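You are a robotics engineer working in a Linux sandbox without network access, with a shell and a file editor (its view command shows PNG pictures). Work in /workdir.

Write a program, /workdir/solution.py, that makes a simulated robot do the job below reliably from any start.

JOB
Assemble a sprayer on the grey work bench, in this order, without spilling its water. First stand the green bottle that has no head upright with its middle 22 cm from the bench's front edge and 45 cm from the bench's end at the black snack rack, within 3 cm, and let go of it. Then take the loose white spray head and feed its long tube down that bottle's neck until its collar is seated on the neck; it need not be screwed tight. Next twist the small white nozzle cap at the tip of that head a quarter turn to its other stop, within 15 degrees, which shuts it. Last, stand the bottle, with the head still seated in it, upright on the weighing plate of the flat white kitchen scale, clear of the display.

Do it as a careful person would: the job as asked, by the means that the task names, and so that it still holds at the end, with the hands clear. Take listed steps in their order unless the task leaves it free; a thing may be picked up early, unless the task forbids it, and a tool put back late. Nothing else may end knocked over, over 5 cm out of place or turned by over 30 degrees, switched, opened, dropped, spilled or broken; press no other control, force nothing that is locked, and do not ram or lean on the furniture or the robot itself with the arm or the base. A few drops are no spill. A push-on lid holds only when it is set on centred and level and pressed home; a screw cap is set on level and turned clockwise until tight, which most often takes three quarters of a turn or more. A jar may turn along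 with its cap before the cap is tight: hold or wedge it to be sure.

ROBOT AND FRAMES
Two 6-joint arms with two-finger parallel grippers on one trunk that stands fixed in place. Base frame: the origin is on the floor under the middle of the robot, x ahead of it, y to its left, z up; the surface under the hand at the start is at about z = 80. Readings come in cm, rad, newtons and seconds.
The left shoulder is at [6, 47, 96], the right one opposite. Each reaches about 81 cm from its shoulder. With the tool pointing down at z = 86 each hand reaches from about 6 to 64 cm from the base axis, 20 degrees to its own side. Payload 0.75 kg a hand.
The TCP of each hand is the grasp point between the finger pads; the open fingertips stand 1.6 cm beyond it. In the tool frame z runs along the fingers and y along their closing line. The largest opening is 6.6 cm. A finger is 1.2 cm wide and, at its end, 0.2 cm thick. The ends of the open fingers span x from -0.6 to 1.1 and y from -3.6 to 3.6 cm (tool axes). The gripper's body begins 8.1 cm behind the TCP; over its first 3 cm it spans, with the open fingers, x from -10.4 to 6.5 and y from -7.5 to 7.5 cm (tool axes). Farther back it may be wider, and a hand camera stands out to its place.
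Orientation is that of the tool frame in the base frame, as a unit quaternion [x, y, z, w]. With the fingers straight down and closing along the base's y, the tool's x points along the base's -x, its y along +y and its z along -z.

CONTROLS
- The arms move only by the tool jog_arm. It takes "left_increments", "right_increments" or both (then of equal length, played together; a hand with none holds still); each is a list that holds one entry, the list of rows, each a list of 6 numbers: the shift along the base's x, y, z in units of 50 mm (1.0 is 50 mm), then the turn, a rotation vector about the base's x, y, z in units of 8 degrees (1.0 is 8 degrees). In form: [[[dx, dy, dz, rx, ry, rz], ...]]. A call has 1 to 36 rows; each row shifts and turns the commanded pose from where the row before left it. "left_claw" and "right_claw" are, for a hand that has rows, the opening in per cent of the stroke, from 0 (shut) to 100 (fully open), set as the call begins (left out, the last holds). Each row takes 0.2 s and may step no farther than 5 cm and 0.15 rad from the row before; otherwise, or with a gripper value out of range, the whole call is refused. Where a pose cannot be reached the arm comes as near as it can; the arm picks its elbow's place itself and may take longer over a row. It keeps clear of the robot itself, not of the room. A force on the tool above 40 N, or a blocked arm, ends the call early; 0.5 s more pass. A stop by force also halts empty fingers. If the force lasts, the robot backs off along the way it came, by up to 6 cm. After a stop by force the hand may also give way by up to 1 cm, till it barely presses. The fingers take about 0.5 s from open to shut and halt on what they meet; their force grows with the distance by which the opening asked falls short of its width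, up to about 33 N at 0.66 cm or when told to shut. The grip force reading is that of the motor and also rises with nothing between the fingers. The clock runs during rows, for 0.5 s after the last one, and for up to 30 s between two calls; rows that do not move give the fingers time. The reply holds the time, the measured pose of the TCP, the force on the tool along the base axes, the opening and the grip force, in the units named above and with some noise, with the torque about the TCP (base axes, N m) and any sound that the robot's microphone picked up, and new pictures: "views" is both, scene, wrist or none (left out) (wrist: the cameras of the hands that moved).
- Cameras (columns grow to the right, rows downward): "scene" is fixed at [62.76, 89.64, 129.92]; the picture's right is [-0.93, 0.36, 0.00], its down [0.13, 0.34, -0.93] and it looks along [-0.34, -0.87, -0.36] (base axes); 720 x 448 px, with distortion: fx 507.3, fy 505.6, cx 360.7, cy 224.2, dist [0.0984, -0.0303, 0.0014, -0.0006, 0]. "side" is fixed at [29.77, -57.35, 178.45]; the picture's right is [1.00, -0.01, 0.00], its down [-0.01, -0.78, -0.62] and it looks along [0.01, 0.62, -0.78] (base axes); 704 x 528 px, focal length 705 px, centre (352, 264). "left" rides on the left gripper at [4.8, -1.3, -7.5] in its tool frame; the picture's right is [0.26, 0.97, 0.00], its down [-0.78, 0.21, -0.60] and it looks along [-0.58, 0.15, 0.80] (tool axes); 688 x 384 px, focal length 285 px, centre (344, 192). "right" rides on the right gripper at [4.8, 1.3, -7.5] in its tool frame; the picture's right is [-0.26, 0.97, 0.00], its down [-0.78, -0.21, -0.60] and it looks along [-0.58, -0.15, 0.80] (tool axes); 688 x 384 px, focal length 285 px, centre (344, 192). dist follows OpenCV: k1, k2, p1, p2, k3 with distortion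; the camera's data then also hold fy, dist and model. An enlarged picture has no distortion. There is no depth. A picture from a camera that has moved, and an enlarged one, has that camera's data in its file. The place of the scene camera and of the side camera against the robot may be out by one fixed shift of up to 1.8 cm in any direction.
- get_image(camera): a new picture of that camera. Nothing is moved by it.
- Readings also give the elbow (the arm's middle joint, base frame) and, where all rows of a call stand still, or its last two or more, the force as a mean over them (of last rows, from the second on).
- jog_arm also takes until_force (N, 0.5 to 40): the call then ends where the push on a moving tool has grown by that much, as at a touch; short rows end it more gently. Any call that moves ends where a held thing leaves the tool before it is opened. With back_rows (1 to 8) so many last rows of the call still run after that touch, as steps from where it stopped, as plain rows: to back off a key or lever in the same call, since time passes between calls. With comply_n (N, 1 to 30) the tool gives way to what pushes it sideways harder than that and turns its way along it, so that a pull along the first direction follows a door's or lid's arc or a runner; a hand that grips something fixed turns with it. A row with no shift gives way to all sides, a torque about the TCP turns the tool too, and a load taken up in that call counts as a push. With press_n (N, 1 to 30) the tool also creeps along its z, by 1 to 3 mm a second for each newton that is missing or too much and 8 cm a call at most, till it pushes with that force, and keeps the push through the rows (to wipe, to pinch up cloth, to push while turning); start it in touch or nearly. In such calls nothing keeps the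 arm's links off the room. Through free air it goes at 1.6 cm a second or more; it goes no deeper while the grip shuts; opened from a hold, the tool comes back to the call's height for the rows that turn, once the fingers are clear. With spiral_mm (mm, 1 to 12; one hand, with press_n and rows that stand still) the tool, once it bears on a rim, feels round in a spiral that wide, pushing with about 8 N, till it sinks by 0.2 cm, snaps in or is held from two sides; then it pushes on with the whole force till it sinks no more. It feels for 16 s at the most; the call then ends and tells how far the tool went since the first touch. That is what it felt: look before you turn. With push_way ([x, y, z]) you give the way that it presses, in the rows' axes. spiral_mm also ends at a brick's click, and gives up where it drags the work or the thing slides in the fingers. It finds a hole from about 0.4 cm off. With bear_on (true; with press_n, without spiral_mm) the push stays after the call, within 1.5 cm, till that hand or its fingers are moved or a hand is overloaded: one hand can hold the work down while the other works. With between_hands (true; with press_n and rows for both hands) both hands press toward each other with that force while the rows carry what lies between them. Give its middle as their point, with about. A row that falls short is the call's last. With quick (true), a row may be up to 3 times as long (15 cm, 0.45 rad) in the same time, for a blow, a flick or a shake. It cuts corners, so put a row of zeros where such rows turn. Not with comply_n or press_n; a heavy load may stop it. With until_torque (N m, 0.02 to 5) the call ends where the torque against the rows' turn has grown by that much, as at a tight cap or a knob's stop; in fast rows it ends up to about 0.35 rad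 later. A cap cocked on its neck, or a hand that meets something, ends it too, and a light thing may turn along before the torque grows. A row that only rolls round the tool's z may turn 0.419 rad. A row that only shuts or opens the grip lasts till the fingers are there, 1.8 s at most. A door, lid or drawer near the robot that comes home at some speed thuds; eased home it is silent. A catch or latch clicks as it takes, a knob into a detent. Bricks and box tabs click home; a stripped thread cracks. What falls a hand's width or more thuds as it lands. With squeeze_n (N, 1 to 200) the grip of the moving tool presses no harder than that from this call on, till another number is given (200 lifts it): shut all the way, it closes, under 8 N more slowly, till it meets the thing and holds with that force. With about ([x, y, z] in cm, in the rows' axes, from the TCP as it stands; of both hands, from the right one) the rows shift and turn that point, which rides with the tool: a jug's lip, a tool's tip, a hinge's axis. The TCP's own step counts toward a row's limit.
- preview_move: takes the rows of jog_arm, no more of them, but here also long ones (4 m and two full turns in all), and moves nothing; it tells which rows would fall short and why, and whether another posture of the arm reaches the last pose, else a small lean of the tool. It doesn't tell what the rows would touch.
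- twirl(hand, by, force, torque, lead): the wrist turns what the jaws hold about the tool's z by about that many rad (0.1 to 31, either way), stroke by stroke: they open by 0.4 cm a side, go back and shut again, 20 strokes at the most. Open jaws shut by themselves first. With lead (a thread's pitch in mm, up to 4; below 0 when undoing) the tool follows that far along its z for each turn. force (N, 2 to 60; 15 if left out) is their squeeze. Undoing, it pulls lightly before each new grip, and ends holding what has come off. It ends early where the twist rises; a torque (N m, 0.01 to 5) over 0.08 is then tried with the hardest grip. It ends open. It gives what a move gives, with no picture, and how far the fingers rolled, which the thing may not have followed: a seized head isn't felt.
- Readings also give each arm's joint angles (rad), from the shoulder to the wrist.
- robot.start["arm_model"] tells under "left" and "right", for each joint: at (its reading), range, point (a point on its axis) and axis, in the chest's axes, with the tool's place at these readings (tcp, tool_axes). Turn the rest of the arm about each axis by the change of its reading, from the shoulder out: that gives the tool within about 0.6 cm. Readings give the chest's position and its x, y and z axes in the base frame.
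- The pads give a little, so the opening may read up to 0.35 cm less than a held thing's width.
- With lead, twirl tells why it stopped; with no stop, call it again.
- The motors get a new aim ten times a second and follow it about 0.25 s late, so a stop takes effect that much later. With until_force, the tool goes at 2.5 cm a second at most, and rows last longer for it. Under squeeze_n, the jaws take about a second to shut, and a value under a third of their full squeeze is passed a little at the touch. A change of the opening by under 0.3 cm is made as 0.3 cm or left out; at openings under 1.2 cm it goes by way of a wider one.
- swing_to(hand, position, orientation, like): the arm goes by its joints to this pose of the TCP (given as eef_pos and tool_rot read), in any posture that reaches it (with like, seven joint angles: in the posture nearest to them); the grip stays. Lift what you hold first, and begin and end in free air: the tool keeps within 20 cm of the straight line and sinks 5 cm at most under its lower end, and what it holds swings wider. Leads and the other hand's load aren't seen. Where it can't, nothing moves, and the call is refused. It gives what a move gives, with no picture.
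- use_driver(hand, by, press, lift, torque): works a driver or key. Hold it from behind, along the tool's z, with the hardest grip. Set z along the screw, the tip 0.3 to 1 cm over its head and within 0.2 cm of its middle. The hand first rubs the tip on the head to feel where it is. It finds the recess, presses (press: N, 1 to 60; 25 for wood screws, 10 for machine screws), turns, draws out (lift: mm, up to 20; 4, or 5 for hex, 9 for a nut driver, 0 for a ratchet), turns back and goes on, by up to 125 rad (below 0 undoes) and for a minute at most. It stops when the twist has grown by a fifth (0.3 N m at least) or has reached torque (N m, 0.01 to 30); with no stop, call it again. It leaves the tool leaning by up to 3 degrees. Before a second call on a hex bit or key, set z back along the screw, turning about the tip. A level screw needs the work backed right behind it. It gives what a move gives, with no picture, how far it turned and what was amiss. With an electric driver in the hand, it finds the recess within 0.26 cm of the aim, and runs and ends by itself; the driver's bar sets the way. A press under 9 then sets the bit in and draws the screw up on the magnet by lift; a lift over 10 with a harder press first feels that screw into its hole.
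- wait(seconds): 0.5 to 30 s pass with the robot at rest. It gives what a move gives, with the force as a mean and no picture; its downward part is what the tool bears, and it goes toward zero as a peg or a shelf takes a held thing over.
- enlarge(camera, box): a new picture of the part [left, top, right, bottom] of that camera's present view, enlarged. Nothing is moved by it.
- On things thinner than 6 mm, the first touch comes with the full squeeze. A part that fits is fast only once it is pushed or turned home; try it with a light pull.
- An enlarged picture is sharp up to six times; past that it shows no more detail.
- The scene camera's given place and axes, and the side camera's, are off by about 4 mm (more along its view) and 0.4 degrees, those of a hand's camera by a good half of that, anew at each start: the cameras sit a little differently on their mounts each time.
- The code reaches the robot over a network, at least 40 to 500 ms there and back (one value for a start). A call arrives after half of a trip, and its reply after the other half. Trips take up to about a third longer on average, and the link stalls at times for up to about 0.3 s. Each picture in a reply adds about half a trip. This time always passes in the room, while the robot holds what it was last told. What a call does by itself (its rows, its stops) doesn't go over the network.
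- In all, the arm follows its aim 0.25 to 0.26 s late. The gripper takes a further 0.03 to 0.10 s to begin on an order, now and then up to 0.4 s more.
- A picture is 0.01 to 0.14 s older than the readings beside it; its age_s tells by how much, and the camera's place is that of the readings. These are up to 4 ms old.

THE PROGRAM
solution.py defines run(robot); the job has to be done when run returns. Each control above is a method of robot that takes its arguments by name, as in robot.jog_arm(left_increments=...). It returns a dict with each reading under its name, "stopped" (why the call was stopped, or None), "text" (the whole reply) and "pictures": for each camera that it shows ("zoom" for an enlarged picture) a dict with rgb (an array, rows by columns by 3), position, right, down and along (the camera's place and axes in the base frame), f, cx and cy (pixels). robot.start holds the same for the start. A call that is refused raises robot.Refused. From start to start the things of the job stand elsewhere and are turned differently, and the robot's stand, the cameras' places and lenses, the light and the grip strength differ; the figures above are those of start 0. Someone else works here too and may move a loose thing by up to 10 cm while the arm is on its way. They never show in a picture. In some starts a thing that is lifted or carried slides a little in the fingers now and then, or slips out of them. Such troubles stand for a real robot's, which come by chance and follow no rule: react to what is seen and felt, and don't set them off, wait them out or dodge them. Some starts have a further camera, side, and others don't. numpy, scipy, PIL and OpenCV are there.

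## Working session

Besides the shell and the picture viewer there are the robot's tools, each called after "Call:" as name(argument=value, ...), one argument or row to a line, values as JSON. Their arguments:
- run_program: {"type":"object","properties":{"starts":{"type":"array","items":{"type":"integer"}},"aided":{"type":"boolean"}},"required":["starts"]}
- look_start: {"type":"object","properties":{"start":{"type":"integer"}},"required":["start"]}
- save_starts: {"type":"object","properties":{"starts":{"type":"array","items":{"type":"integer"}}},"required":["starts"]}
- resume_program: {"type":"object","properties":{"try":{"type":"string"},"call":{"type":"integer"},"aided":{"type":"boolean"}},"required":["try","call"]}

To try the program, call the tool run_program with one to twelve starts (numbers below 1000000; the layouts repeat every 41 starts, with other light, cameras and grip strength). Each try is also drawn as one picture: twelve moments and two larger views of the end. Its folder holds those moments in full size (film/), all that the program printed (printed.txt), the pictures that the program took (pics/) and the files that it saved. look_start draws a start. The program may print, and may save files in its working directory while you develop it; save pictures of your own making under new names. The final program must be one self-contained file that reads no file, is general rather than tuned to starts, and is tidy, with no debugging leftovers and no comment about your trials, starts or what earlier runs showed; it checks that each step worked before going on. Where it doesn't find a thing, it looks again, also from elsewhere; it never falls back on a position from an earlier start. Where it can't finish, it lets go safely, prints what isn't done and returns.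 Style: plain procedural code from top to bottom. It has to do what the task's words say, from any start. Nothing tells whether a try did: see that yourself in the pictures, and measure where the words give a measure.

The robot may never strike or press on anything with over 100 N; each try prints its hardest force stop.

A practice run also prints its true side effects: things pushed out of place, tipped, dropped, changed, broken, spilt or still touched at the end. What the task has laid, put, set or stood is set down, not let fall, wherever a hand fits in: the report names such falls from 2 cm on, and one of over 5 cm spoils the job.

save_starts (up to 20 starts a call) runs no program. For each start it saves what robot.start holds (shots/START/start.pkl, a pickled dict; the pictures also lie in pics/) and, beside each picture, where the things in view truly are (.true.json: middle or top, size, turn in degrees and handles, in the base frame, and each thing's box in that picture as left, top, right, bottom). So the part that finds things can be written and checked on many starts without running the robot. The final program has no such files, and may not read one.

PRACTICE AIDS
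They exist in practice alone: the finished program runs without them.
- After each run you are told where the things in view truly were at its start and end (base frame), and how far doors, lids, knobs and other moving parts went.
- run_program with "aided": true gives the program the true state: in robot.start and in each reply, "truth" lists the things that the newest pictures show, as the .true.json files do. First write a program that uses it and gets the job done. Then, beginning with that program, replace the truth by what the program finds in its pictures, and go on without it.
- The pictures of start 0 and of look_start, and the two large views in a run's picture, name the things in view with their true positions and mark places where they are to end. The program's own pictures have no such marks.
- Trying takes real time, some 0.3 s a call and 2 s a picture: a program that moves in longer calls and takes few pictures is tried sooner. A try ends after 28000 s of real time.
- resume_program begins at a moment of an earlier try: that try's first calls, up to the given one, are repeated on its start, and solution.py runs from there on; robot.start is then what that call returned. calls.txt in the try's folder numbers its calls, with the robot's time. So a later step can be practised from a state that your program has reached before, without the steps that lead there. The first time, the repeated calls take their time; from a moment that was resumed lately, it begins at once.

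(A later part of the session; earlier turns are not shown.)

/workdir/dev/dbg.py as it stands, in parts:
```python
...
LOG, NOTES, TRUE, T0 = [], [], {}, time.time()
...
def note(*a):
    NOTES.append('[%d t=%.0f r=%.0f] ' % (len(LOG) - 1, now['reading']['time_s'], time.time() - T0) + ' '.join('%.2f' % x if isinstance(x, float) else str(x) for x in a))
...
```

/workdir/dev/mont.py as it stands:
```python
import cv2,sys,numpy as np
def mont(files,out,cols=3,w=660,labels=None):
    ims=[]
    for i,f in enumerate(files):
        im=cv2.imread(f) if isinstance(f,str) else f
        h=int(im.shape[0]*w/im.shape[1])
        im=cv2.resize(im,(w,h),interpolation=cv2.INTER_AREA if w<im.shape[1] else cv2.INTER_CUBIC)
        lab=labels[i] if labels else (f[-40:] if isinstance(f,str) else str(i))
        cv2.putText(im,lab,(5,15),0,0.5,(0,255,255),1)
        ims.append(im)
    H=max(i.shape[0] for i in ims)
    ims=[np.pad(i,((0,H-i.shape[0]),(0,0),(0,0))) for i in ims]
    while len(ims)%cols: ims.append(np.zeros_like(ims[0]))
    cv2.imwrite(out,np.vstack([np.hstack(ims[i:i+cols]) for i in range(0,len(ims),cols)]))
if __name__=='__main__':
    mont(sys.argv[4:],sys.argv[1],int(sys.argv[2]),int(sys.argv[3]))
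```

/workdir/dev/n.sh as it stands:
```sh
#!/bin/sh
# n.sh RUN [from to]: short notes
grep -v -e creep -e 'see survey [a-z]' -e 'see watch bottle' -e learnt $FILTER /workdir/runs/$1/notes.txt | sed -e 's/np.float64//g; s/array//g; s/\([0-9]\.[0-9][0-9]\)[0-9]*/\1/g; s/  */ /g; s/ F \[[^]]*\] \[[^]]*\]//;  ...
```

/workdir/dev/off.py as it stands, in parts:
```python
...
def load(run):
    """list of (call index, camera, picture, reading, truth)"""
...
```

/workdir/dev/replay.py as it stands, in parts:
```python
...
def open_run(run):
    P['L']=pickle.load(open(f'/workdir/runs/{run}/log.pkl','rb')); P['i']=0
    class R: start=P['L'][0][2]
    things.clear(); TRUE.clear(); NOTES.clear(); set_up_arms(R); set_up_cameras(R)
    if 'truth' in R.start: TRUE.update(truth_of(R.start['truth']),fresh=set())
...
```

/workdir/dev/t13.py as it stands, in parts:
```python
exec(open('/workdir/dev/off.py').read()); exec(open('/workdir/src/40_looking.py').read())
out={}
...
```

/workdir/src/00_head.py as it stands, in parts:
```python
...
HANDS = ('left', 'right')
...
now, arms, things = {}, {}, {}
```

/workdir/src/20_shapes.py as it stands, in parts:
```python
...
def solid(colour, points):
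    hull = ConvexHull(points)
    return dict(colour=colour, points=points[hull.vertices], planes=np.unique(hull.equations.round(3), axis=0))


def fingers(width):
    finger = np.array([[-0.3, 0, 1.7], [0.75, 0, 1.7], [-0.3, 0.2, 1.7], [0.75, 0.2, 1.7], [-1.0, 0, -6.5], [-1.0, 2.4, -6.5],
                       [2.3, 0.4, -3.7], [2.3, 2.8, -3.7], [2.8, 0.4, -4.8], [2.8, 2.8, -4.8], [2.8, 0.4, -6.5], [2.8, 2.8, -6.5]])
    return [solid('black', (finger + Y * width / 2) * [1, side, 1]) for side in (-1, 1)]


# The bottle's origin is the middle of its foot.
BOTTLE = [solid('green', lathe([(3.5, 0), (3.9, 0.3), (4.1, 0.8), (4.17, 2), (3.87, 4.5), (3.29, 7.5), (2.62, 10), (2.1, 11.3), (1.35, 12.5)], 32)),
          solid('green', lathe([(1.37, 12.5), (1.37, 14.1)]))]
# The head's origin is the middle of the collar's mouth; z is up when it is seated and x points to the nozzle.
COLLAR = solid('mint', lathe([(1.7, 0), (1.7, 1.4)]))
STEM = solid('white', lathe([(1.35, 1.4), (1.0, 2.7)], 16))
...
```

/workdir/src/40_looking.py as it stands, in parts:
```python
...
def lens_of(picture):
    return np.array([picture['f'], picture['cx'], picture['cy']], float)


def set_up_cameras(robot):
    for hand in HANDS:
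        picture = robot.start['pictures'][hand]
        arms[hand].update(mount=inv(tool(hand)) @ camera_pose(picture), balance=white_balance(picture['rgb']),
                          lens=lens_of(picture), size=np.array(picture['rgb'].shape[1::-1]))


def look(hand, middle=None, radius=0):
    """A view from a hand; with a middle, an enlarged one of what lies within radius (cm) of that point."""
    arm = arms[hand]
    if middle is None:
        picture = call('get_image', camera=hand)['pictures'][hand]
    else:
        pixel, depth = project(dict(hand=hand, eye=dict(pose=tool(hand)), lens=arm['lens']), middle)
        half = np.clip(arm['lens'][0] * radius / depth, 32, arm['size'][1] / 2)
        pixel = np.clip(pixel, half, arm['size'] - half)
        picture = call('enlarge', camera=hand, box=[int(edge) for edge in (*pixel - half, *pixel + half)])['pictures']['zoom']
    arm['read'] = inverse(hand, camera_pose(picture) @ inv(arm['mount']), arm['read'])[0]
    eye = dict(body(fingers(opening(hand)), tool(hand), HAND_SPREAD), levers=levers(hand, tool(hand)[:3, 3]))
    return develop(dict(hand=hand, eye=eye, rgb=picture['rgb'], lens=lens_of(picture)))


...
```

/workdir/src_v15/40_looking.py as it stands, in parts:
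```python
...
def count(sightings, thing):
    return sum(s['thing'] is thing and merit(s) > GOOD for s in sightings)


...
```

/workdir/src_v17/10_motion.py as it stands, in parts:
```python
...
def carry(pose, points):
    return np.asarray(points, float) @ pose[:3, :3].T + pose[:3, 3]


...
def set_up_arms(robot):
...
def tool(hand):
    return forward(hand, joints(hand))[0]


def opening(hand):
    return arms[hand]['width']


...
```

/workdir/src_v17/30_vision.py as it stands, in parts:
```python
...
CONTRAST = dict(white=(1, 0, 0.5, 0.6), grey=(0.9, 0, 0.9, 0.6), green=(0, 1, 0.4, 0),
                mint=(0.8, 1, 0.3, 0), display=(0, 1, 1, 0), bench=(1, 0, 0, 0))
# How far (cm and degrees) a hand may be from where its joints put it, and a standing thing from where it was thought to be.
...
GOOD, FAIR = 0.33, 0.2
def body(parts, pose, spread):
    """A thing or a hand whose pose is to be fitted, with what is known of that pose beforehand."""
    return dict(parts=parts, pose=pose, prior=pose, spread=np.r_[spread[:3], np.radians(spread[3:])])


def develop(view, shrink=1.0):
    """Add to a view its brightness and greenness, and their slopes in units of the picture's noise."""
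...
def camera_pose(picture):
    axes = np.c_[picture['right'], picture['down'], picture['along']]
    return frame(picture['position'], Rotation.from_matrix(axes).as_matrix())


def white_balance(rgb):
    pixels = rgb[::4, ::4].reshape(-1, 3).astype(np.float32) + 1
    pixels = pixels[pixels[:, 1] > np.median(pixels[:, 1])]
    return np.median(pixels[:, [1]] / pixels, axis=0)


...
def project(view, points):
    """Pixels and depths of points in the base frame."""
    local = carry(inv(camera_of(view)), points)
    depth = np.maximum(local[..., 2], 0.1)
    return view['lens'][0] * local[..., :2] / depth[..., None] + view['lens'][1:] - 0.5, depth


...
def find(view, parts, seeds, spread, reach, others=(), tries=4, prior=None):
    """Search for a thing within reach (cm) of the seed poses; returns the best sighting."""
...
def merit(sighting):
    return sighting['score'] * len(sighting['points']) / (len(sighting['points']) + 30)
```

View /tmp/m.png

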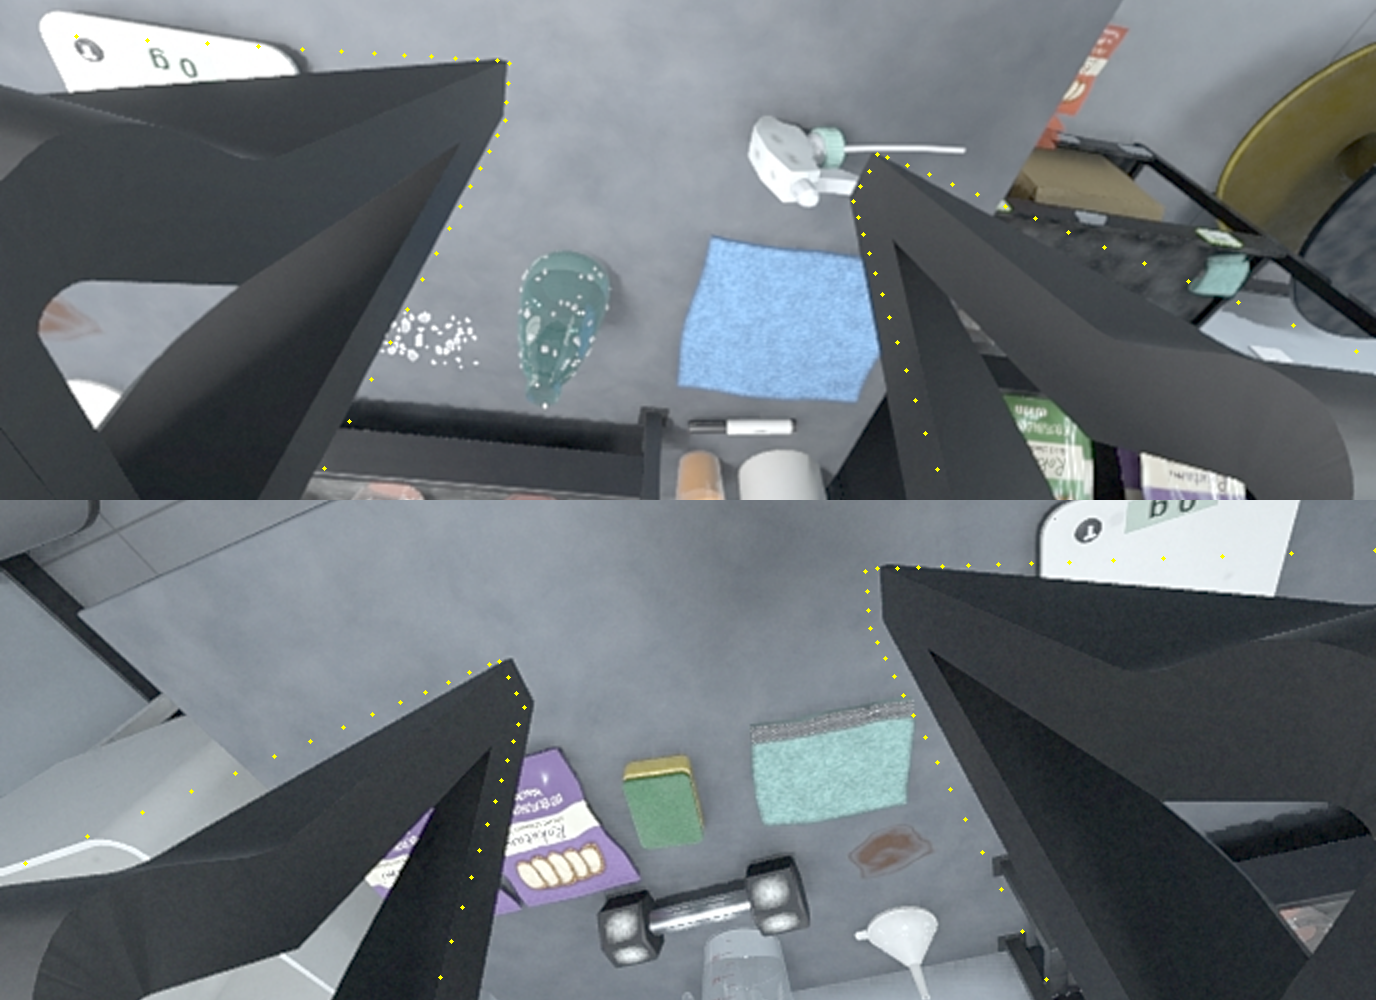

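```bash
cd /workdir && cat > dev/t33.py <<'E'
exec(open('/workdir/dev/replay.py').read())
from scipy.optimize import least_squares
CONTRAST['black']=(0,0,1,0)
def tips(line,width=6.6):
    return [dict(colour='black',points=((line+Y*width/2)*[1,side,1])[::side]) for side in (-1,1)]
starts=[pickle.load(open(f,'rb')) for f in sorted(glob.glob('/workdir/shots/*/start.pkl'))]
views=[]
for st in starts:
    class R: start=st
    set_up_arms(R); set_up_cameras(R)
    for hand in HANDS:
        p=st['pictures'][hand]
        v=develop(dict(hand=hand,eye=body([],tool(hand),(1e-3,)*6),rgb=p['rgb'],lens=lens_of(p)))
        views.append((v,dict(arms[hand]),tool(hand)))
line=np.array([[1.35,1.3,-1.0],[.75,.1,1.7],[-.3,0,1.7],[-.6,0,-1.0]])
for flip in (1,-1):
    v,arm,T=views[0]; arms[v['hand']]=arm
    print(flip,merit(find(v,[dict(p,points=p['points'][::flip]) for p in tips(line)],[T],(.3,.3,.3,.2,.2,.2),.7)))
for it in range(4):
    res=[];rows=[];ms=[]
    for v,arm,T in views:
        arms[v['hand']]=arm
        s=find(v,tips(line),[T],(.3,.3,.3,.2,.2,.2),.7)
        ms.append(merit(s)); res.append(carry(inv(T),s['thing']['pose'][:3,3]))
        rows.append((s,v,arm,T))
    res=np.array(res); ms=np.array(ms)
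    print('merit',np.percentile(ms,[0,5,50]),'shift L',res[0::2].mean(0),res[0::2].std(0),'R',res[1::2].mean(0),res[1::2].std(0))
    def cost(x):
        ln=line+np.array([[x[0],x[1],0],[x[2],x[3],0],[x[4],0,0],[x[5],x[6],0]]); out=[]
        for s,v,arm,T in rows:
            arms[v['hand']]=arm
            pts=s['points'].copy(); side=np.sign(pts[:,1]); pts[:,1]=abs(pts[:,1])-3.3
            d=[];t=[]
            for a,b in zip(line,line[1:]):
                u=np.clip((pts-a)@(b-a)/((b-a)@(b-a)),0,1); d.append(norm(a+u[:,None]*(b-a)-pts,axis=1)); t.append(u)
            k=np.argmin(d,0); u=np.array(t)[k,range(len(k))][:,None]
            q=(ln[k]*(1-u)+ln[k+1]*u+Y*3.3); q[:,1]*=side
            px=project(v,carry(s['thing']['pose'],q))[0]
            out.append(((s['pixels']-px)*s['normals']).sum(1)*np.sqrt(s['weights']))
        return np.r_[np.concatenate(out),3*x]
    x=least_squares(cost,np.zeros(7),loss='soft_l1').x
    print('rms',np.sqrt(np.mean(cost(x)**2)),np.median(abs(cost(x))))
    line=line+np.array([[x[0],x[1],0],[x[2],x[3],0],[x[4],0,0],[x[5],x[6],0]])+res.mean(0)*[1,0,1]
    print(line.round(3).tolist())
E
time python3 dev/t33.py
```

```text
1 0.6311126037115193
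-1 0.04753620750560237
merit [0.51 0.57 0.63] shift L [ 0.02 -0.09 -0.08] [0.17 0.11 0.26] R [ 0.16  0.1  -0.06] [0.16 0.13 0.2 ]
rms 0.668112259561155 0.2548910144571825
[[1.429, 1.226, -1.07], [0.885, 0.021, 1.63], [-0.109, 0.0, 1.63], [-0.704, 0.08, -1.07]]
merit [0.52 0.57 0.64] shift L [-0.07 -0.08 -0.01] [0.17 0.11 0.26] R [0.07 0.08 0.01] [0.16 0.13 0.21]
rms 0.4950198272312425 0.19937377510847248
[[1.439, 1.192, -1.069], [0.889, 0.016, 1.631], [-0.104, 0.0, 1.631], [-0.834, 0.142, -1.069]]
merit [0.53 0.57 0.65] shift L [-0.07 -0.07 -0.01] [0.17 0.11 0.26] R [0.07 0.08 0.  ] [0.16 0.13 0.21]
rms 0.456060208293496 0.1676509047979688
[[1.435, 1.215, -1.074], [0.892, 0.014, 1.626], [-0.107, 0.0, 1.626], [-0.902, 0.177, -1.074]]
merit [0.52 0.57 0.65] shift L [-0.07 -0.06 -0.01] [0.17 0.11 0.26] R [0.07 0.07 0.  ] [0.16 0.13 0.21]
rms 0.446015891076136 0.1490620277729023
[[1.425, 1.255, -1.079], [0.894, 0.015, 1.621], [-0.108, 0.0, 1.621], [-0.942, 0.198, -1.079]]
real	0m28.775s
user	0m29.070s
sys	0m0.862s
```

```bash
cd /workdir && cp -r src src_v20 && python3 - <<'E'
import re
def sub(f,a,b,n=1):
    s=open(f).read(); assert s.count(a)>=1,(f,a); assert n!=1 or s.count(a)==1,(f,a,s.count(a)); open(f,'w').write(s.replace(a,b))
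sub('src/20_shapes.py','''def fingers(width):
    finger = np.array([[-0.3, 0, 1.7], [0.75, 0, 1.7], [-0.3, 0.2, 1.7], [0.75, 0.2, 1.7], [-1.0, 0, -6.5], [-1.0, 2.4, -6.5],
                       [2.3, 0.4, -3.7], [2.3, 2.8, -3.7], [2.8, 0.4, -4.8], [2.8, 2.8, -4.8], [2.8, 0.4, -6.5], [2.8, 2.8, -6.5]])
    return [solid('black', (finger + Y * width / 2) * [1, side, 1]) for side in (-1, 1)]
''','''def fingers(width):
    finger = np.array([[-0.15, 0, 1.65], [0.9, 0, 1.65], [-0.15, 0.2, 1.65], [0.9, 0.2, 1.65], [-2.2, 0.3, -6.5], [-2.2, 2.4, -6.5],
                       [2.1, 0.3, -3.7], [2.1, 2.6, -3.7], [2.8, 0.4, -4.8], [2.8, 2.8, -4.8], [2.8, 0.4, -6.5], [2.8, 2.8, -6.5]])
    return [solid('black', (finger + Y * width / 2) * [1, side, 1]) for side in (-1, 1)]


def fingertips(width):
    """The edges of the fingers' ends that a hand's own camera sees."""
    line = np.array([[1.42, 1.25, -1.08], [0.89, 0, 1.62], [-0.11, 0, 1.62], [-0.9, 0.17, -1.08]])
    return [dict(colour='black', points=((line + Y * width / 2) * [1, side, 1])[::side]) for side in (-1, 1)]
''')
sub('src/30_vision.py',"bench=(1, 0, 0, 0))","bench=(1, 0, 0, 0), black=(0, 0, 1, 0))")
sub('src/40_looking.py','''def set_up_cameras(robot):
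    for hand in HANDS:
        picture = robot.start['pictures'][hand]
        arms[hand].update(mount=inv(tool(hand)) @ camera_pose(picture), balance=white_balance(picture['rgb']),
                          lens=lens_of(picture), size=np.array(picture['rgb'].shape[1::-1]))
''','''def set_up_cameras(robot):
    """Take each hand's camera data, and correct its place on the hand by where it sees the fingertips."""
    for hand in HANDS:
        picture = robot.start['pictures'][hand]
        mount = inv(tool(hand)) @ camera_pose(picture)
        arms[hand].update(given_mount=mount, mount=mount, balance=white_balance(picture['rgb']),
                          lens=lens_of(picture), size=np.array(picture['rgb'].shape[1::-1]))
        view = develop(dict(hand=hand, eye=body([], tool(hand), (0.001,) * 6), rgb=picture['rgb'], lens=lens_of(picture)))
        tips = find(view, fingertips(opening(hand)), [tool(hand)], (0.3, 0.3, 0.3, 0.2, 0.2, 0.2), 0.7)
        if merit(tips) > GOOD:
            arms[hand]['mount'] = inv(tips['thing']['pose']) @ camera_pose(picture)
        note('mount', hand, merit(tips), (arms[hand]['mount'] - mount)[:3, 3])  # dev
''')
sub('src/40_looking.py',"camera_pose(picture) @ inv(arm['mount']), arm['read'])","camera_pose(picture) @ inv(arm['given_mount']), arm['read'])")
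E
cat > dev/t34.py <<'E'
exec(open('/workdir/dev/replay.py').read())
for s in (100,102,103,104,105,106,107,108,109,110,111):
    open_run(f'020_start{s}'); print(s,*[n.split('mount')[1] for n in NOTES])
E
python3 dev/t34.py; cat dev/t27.py | head -60
```

```text
100  left 0.63 [-0.12  0.15  0.04]  right 0.66 [-0.04 -0.36  0.24]
102  left 0.60 [ 0.38  0.   -0.23]  right 0.66 [ 0.22 -0.17 -0.53]
103  left 0.65 [-0.22  0.15  0.12]  right 0.64 [-0.23  0.2  -0.1 ]
104  left 0.65 [ 0.27  0.06 -0.11]  right 0.66 [-0.08 -0.2   0.06]
105  left 0.62 [ 0.48  0.24 -0.44]  right 0.66 [ 0.01 -0.09  0.12]
106  left 0.65 [-0.4   0.04  0.31]  right 0.63 [-0.37 -0.27  0.45]
107  left 0.66 [ 0.14 -0.11 -0.1 ]  right 0.65 [-0.08 -0.   -0.07]
108  left 0.63 [ 0.14  0.07 -0.16]  right 0.66 [ 0.1  -0.25 -0.08]
109  left 0.56 [-0.17  0.17  0.23]  right 0.65 [-0.11 -0.06 -0.11]
110  left 0.62 [-0.08  0.12  0.19]  right 0.66 [-0.21  0.03 -0.39]
111  left 0.59 [0.09 0.32 0.04]  right 0.65 [ 0.06  0.17 -0.41]
import sys,glob,json
for f in sorted(glob.glob('/workdir/src/*.py'))+['/workdir/dev/dbg.py']: exec(open(f).read())
_easiest=easiest
def easiest(*a,**k):
    r=_easiest(*a,**k); now['last']=r; return r
class Stop(Exception): pass
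def stop(*a,**k): raise Stop
close_in=take_collar=stop
def survey_scale(a): return True
for n in map(int,sys.argv[1:]):
    st=pickle.load(open(f'shots/{n}/start.pkl','rb'))
    class R: start=st
    set_up_arms(R); set_up_cameras(R); things.clear(); T={}
    for f in glob.glob(f'shots/{n}/pics/*.true.json'):
        j=json.load(open(f)); T.update(truth_of(j if isinstance(j,list) else j['things']))
    now['spot']=T['corner']+[22,-45,0]
    things.update(room=body([TRUNK]+[solid('black',p['points']+T['corner']) for p in FURNITURE],np.eye(4),STANDING),bottle=body(BOTTLE,frame(now['spot']),UPRIGHT),head=body(HEAD,T['head'],LYING),scale=body(SCALE,T['scale'],STANDING))
    p=plan_insertion(); print(n,T['head'][:3,3],T['head'][2,:3],end=' ')
    if p is None:
        try: lay_on_side(); print('cannot lay'); continue
        except Stop: pass
        c,path,a=now['last']; things['head']['pose']=path[5]@inv(path[2])@T['head']
        print('lay %.1f'%c,path[2][:3,2],path[2][2,0].round(1),'->',things['head']['pose'][:3,3],things['head']['pose'][:3,2],end=' '); p=plan_insertion()
    print('ins %.1f %.0f'%(p['cost'],p['heading']),end=' ')
    things['head']['pose']=over_neck(p['heading'],0)
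    try: stand_on_scale(0)
    except Stop: pass
    c,path,a=now['last']; print('carry %.1f'%c,round(bearing(path[2][:3,2])),path[2][2,[0,2]],round(bearing(path[4][:3,2])))
```

```bash
cd /workdir && for r in runs/017_* runs/020_*; do echo "$r $(grep -c 'check peck' $r/notes.txt) $(grep 'check watch' $r/notes.txt | tail -3 | sed -e 's/.*fit-true \(\[[^]]*\]\).*/\1/' | tr -d '\n' | tr -s ' ')"; done; FILTER="-e see" W=190 dev/n.sh 020_start102 | sed -n 1,14p;  FILTER="-e see -e peck -e watch" W=190 dev/n.sh 020_start105 | sed -n 1,60p
```

```text
runs/017_start0 1 [-0.1 -0.07 0.1 ][0.05 0.02 0.04][-0.03 0.08 0.06]
runs/017_start2 5 [-0.06 -0.04 -0.02][-0.03 0.05 -0.01][-0.09 -0.02 -0.08]
runs/017_start22 1 [-0.02 -0.03 0.11][ 0. -0.02 -0.11][-0.04 0.07 0.03]
runs/017_start37 1 [-0.18 -0.25 0.06][ 0.06 -0.12 -0.11][0.05 0.11 0.02]
runs/017_start4 1 [-0.09 -0.06 0.22][-0.03 -0.02 -0.02][-0.11 -0. -0.14]
runs/017_start8 1 [-0.09 0.06 0.13][-0.02 -0.12 -0.02][-0.13 0.01 -0.09]
runs/020_start100 1 [-0.09 -0.1 0.28][-0.04 -0.12 -0.05][-0.04 0.07 0.05]
runs/020_start102 6 [-0.04 -0.13 -0.07][ 0.03 -0.04 -0.12][-0.04 0.07 -0.09]
runs/020_start103 1 [-0.1 0.02 0.14][ 0.04 0.01 -0.03][ 0. 0.09 -0.02]
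runs/020_start104 2 [-0.04 -0.12 -0. ][-0.03 -0.05 -0.03][ 0.07 -0.07 -0.06]
runs/020_start105 3 [-0.05 0.03 -0.09][ 0.05 0.06 -0.07][-0.1 0.08 -0. ]
runs/020_start106 2 [ 0. -0.08 -0.02][-0.05 0.01 -0.07][ 0. -0.03 -0.09]
runs/020_start107 3 [-0.02 -0. -0.05][ 0.03 -0.09 -0.03][-0.04 0.1 0.04]
runs/020_start108 1 [-0.03 0.03 0.13][-0.04 0.07 -0.15][ 0.02 0.15 -0.01]
runs/020_start109 2 [-0.06 -0.1 -0.05][-0.13 0.03 -0.08][-0.1 0.03 -0.02]
runs/020_start110 1 [-0.17 -0.23 0.23][-0.05 -0.06 -0.03][-0.09 -0.09 -0.11]
runs/020_start111 17 [-0.01 -0.04 -0.05][ 0.08 0.01 -0.16][ 0.03 0.04 -0.1 ]
[7 t=9] check spot w 6.61 6.61 TRUE bottle [56.5 13.5 80. ] tilt 0 spot err [-0.72 -0.98 0. ] bottle-spot [12.5 7.5 0. ]
[7 t=9] plan bottle 0.22 [ 0.84 0.29 1.06 -0.52 1.45 -2.15]
[18 t=53] check grip w 2.43 6.61 TRUE bottle [56.1 13.3 80. ] tilt 0
[21 t=59] check over w 2.39 6.61 TRUE bottle [43.9 5.7 81.1] tilt 1
[22 t=61] check down w 2.39 6.61 TRUE bottle [44. 5.4 80.1] tilt 2 rel [ -1.8 26.69 -10.99] fit-true [-11.97 -8.38 0.57] [-1.2 1. -1.6] 
[27 t=68] check placed w 6.57 6.61 TRUE bottle [43.9 5.3 80. ] tilt 0 spot err [-0.72 -0.98 0. ] bottle-spot [-0.1 -0.7 0. ]
[27 t=68] plan head 1.38 100.53 [ 0.56 0.21 1.06 -0.05 1.92 2.02] [0.62 0.15 1.46 1.12 0.81 1.86] [-0.94 0. -0.34] [31, 95]
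[34 t=85] check grip head w 2.39 6.61 TRUE bottle [43.9 5.3 80. ] tilt 0 tcp in head [1.33 0.67 5.68]
[42 t=102] check watch w 2.39 6.61 TRUE bottle [43.9 5.3 80. ] tilt 0 rel [ 0.04 -0.6 15.25] fit-true [-0.15 -0.26 0.15] [ 0.7 -0.7 0.6] 
[42 t=102] feed 15.39 miss 0.25 gap [0.26 3.24]
[48 t=116] check watch w 2.39 6.61 TRUE bottle [43.9 5.3 80. ] tilt 0 rel [0.08 0.17 9.1 ] fit-true [-0.1 -0.23 0.17] [ 1.6 -0.7 1.9] 
[48 t=116] feed 9.27 miss 0.52 gap [0.22 1.9 ]
[53 t=128] check watch w 2.39 6.61 TRUE bottle [43.9 5.3 80. ] tilt 0 rel [-0.07 0.59 1.46] fit-true [ 0.03 -0.16 -0.02] [-0.3 0.2 0.1] 
[53 t=128] collar [0.44 1.44] tilt 2.68
[7 t=8] check spot w 6.60 6.60 TRUE bottle [69.5 13.7 80. ] tilt 0 spot err [ 0.31 -0.93 0. ] bottle-spot [25.5 7.7 0. ]
[7 t=8] plan bottle 0.31 [ 0.66 0.33 1.44 -1.59 0.42 -1.47]
[22 t=57] check grip w 2.86 6.60 TRUE bottle [69.5 13.8 80. ] tilt 0
[24 t=63] check over w 2.39 6.60 TRUE bottle [44.2 5.8 80.9] tilt 2
[25 t=64] check down w 2.39 6.60 TRUE bottle [44.2 5.8 80.1] tilt 1 rel [ -6.7 25.6 -10.98] fit-true [-25.52 -7.53 0.38] [ 0.4 0.1 -1.3] 
[30 t=72] check placed w 6.58 6.60 TRUE bottle [44.3 5.7 80. ] tilt 0 spot err [ 0.31 -0.93 0. ] bottle-spot [ 0.3 -0.3 0. ]
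[30 t=72] plan head 1.34 152.50 [0.46 0.01 1.33 0.16 1.73 2.03] [ 1.01 0.13 1.67 -1.77 0.54 -1.28] [-1. 0. -0.09] [37, 101]
[39 t=89] check grip head w 2.39 6.60 TRUE bottle [44.3 5.7 80. ] tilt 0 tcp in head [ 0.94 -0.43 5.29]
[40 t=93] swing refused left [0.49 0.03 1.3 0.15 1.72 2.06] [ 1.01 0.13 1.67 -1.77 0.54 -1.28] it found no way there; nothing moved
[48 t=113] feed 15.70 miss 0.20 gap [0.15 1.16]
[53 t=125] feed 9.55 miss 0.14 gap [0.21 0.98]
[58 t=135] collar [0.13 1.45] tilt 1.08
[73 t=157] collar [0.33 1.46] tilt 2.18
[88 t=179] collar [0.18 1.63] tilt 2.66
[98 t=194] collar [ 0.03 -0.11] tilt 1.11
[103 t=202] check seated w 6.58 6.60 TRUE bottle [44.2 5.8 80. ] tilt 0 rel [0.01 0.02 0. ] fit-true [ 0.03 -0.02 -0.11] [0.3 0.1 0.4] 
[103 t=202] plan twist 0.06 [ 1.34 -0.21 2.25 -1.93 0.97 -0.81] hold 0.88 [ 0.5 0.54 1.06 1.32 1.31 -1.53] [-0.23 0.94 -0.24] [ 0.06 -0.24 -0.97]
[117 t=223] check collar w 6.58 3.15 TRUE bottle [44.2 5.8 80. ] tilt 0 rel [0.01 0.02 0. ] fit-true [ 0.03 -0.02 -0.11] [0.3 0.1 0.4] 
[127 t=239] check nozzle gripped w 1.48 3.12 TRUE bottle [44.2 5.8 80. ] tilt 0 nozzle 90.00
[131 t=246] rib -1.51 19.23 365.07 0.33
[131 t=246] check nozzle left w 2.99 3.12 TRUE bottle [44.3 5.8 80. ] tilt 0 nozzle 0.00
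[145 t=273] plan carry 0.23 [ 0.51 0.54 1.06 1.32 1.3 -1.53] [-0.23 0.94 -0.24] [ 0.06 -0.23 -0.97] [-0.23 0.94 -0.24]
[154 t=308] check collar w 6.58 3.17 TRUE bottle [44.3 5.8 80. ] tilt 0 rel [-0.01 0.07 0. ] fit-true [-0.07 -0.2 0.26] [-0.1 0.4 -0.5] 
[159 t=315] check lifted w 6.58 3.17 TRUE bottle [44.6 5.6 83.4] tilt 3 rel [-0.23 0.18 -0.08] fit-true [ 0.15 -0.3 0.33] [ 1.5 2.1 -1. ] 
[160 t=315] grip [0. 0.1 0.07 0.03] [0.14 0.15 0.09] [ 0.1 0.1 0.1 1. -0. 0.5]
[161 t=318] check down w 6.58 3.17 TRUE bottle [44.5 5.6 80. ] tilt 0 rel [0.01 0.02 0. ] fit-true [-0.09 -0.14 0.26] [-0.1 0.4 -1. ] 
[167 t=328] way [ 5.05 -22.92 -0. ]
[167 t=328] check final w 6.58 6.58 TRUE bottle [44.5 5.6 80. ] tilt 0 rel [0.01 0.02 0. ] fit-true [-0.09 -0.14 0.26] [-0.1 0.4 -1. ] nozzle 0.00 bottle-pan [-5.4 22.6 0. ]
[172 t=339] plan carry 0.23 [ 0.54 0.54 1.06 1.32 1.3 -1.53] [-0.26 0.94 -0.24] [ 0.06 -0.23 -0.97] [-0.26 0.94 -0.24]
[182 t=371] check collar w 6.58 3.09 TRUE bottle [44.5 5.6 80. ] tilt 1 rel [-0.12 -0.06 0.06] fit-true [-0.07 -0.26 0.27] [-0.6 0.7 1.5] 
[185 t=376] check lifted w 6.58 3.09 TRUE bottle [44.7 5.5 83.8] tilt 2 rel [-0.22 0.02 -0.03] fit-true [ 0.03 -0.34 0.36] [0.5 1.5 0.7] 
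[186 t=376] grip [0.22 0.08 0.07 0.03] [-0.19 0.06 -0.06] [ 0. 0.1 0. 2. -0.7 -0.9]
[187 t=381] check lifted w 6.58 3.09 TRUE bottle [ 49.6 -16.4 83.5] tilt 2 rel [0.04 0.08 0. ] fit-true [-0.22 -0.4 0.32] [ 1.3 -0.8 1.5] 
[188 t=381] grip [0. 0.1 0.08 0.03] [ 0.02 0.12 -0.22] [ 0.2 0.1 -0.2 0.6 1.2 0.5]
[189 t=384] check down w 6.58 3.09 TRUE bottle [ 49.9 -16.4 81.8] tilt 0 rel [ 0.01 0.02 -0. ] fit-true [-0.19 -0.34 0.33] [-0.3 -0.1 1.5] 
[195 t=393] way [-0.02 -0.51 -0. ]
[195 t=393] check final w 6.58 6.60 TRUE bottle [ 49.9 -16.4 81.8] tilt 0 rel [ 0.01 0.02 -0. ] fit-true [-0.19 -0.34 0.33] [-0.3 -0.1 1.5] nozzle 0.00 bottle-pan [0. 0.6 1.8]
```

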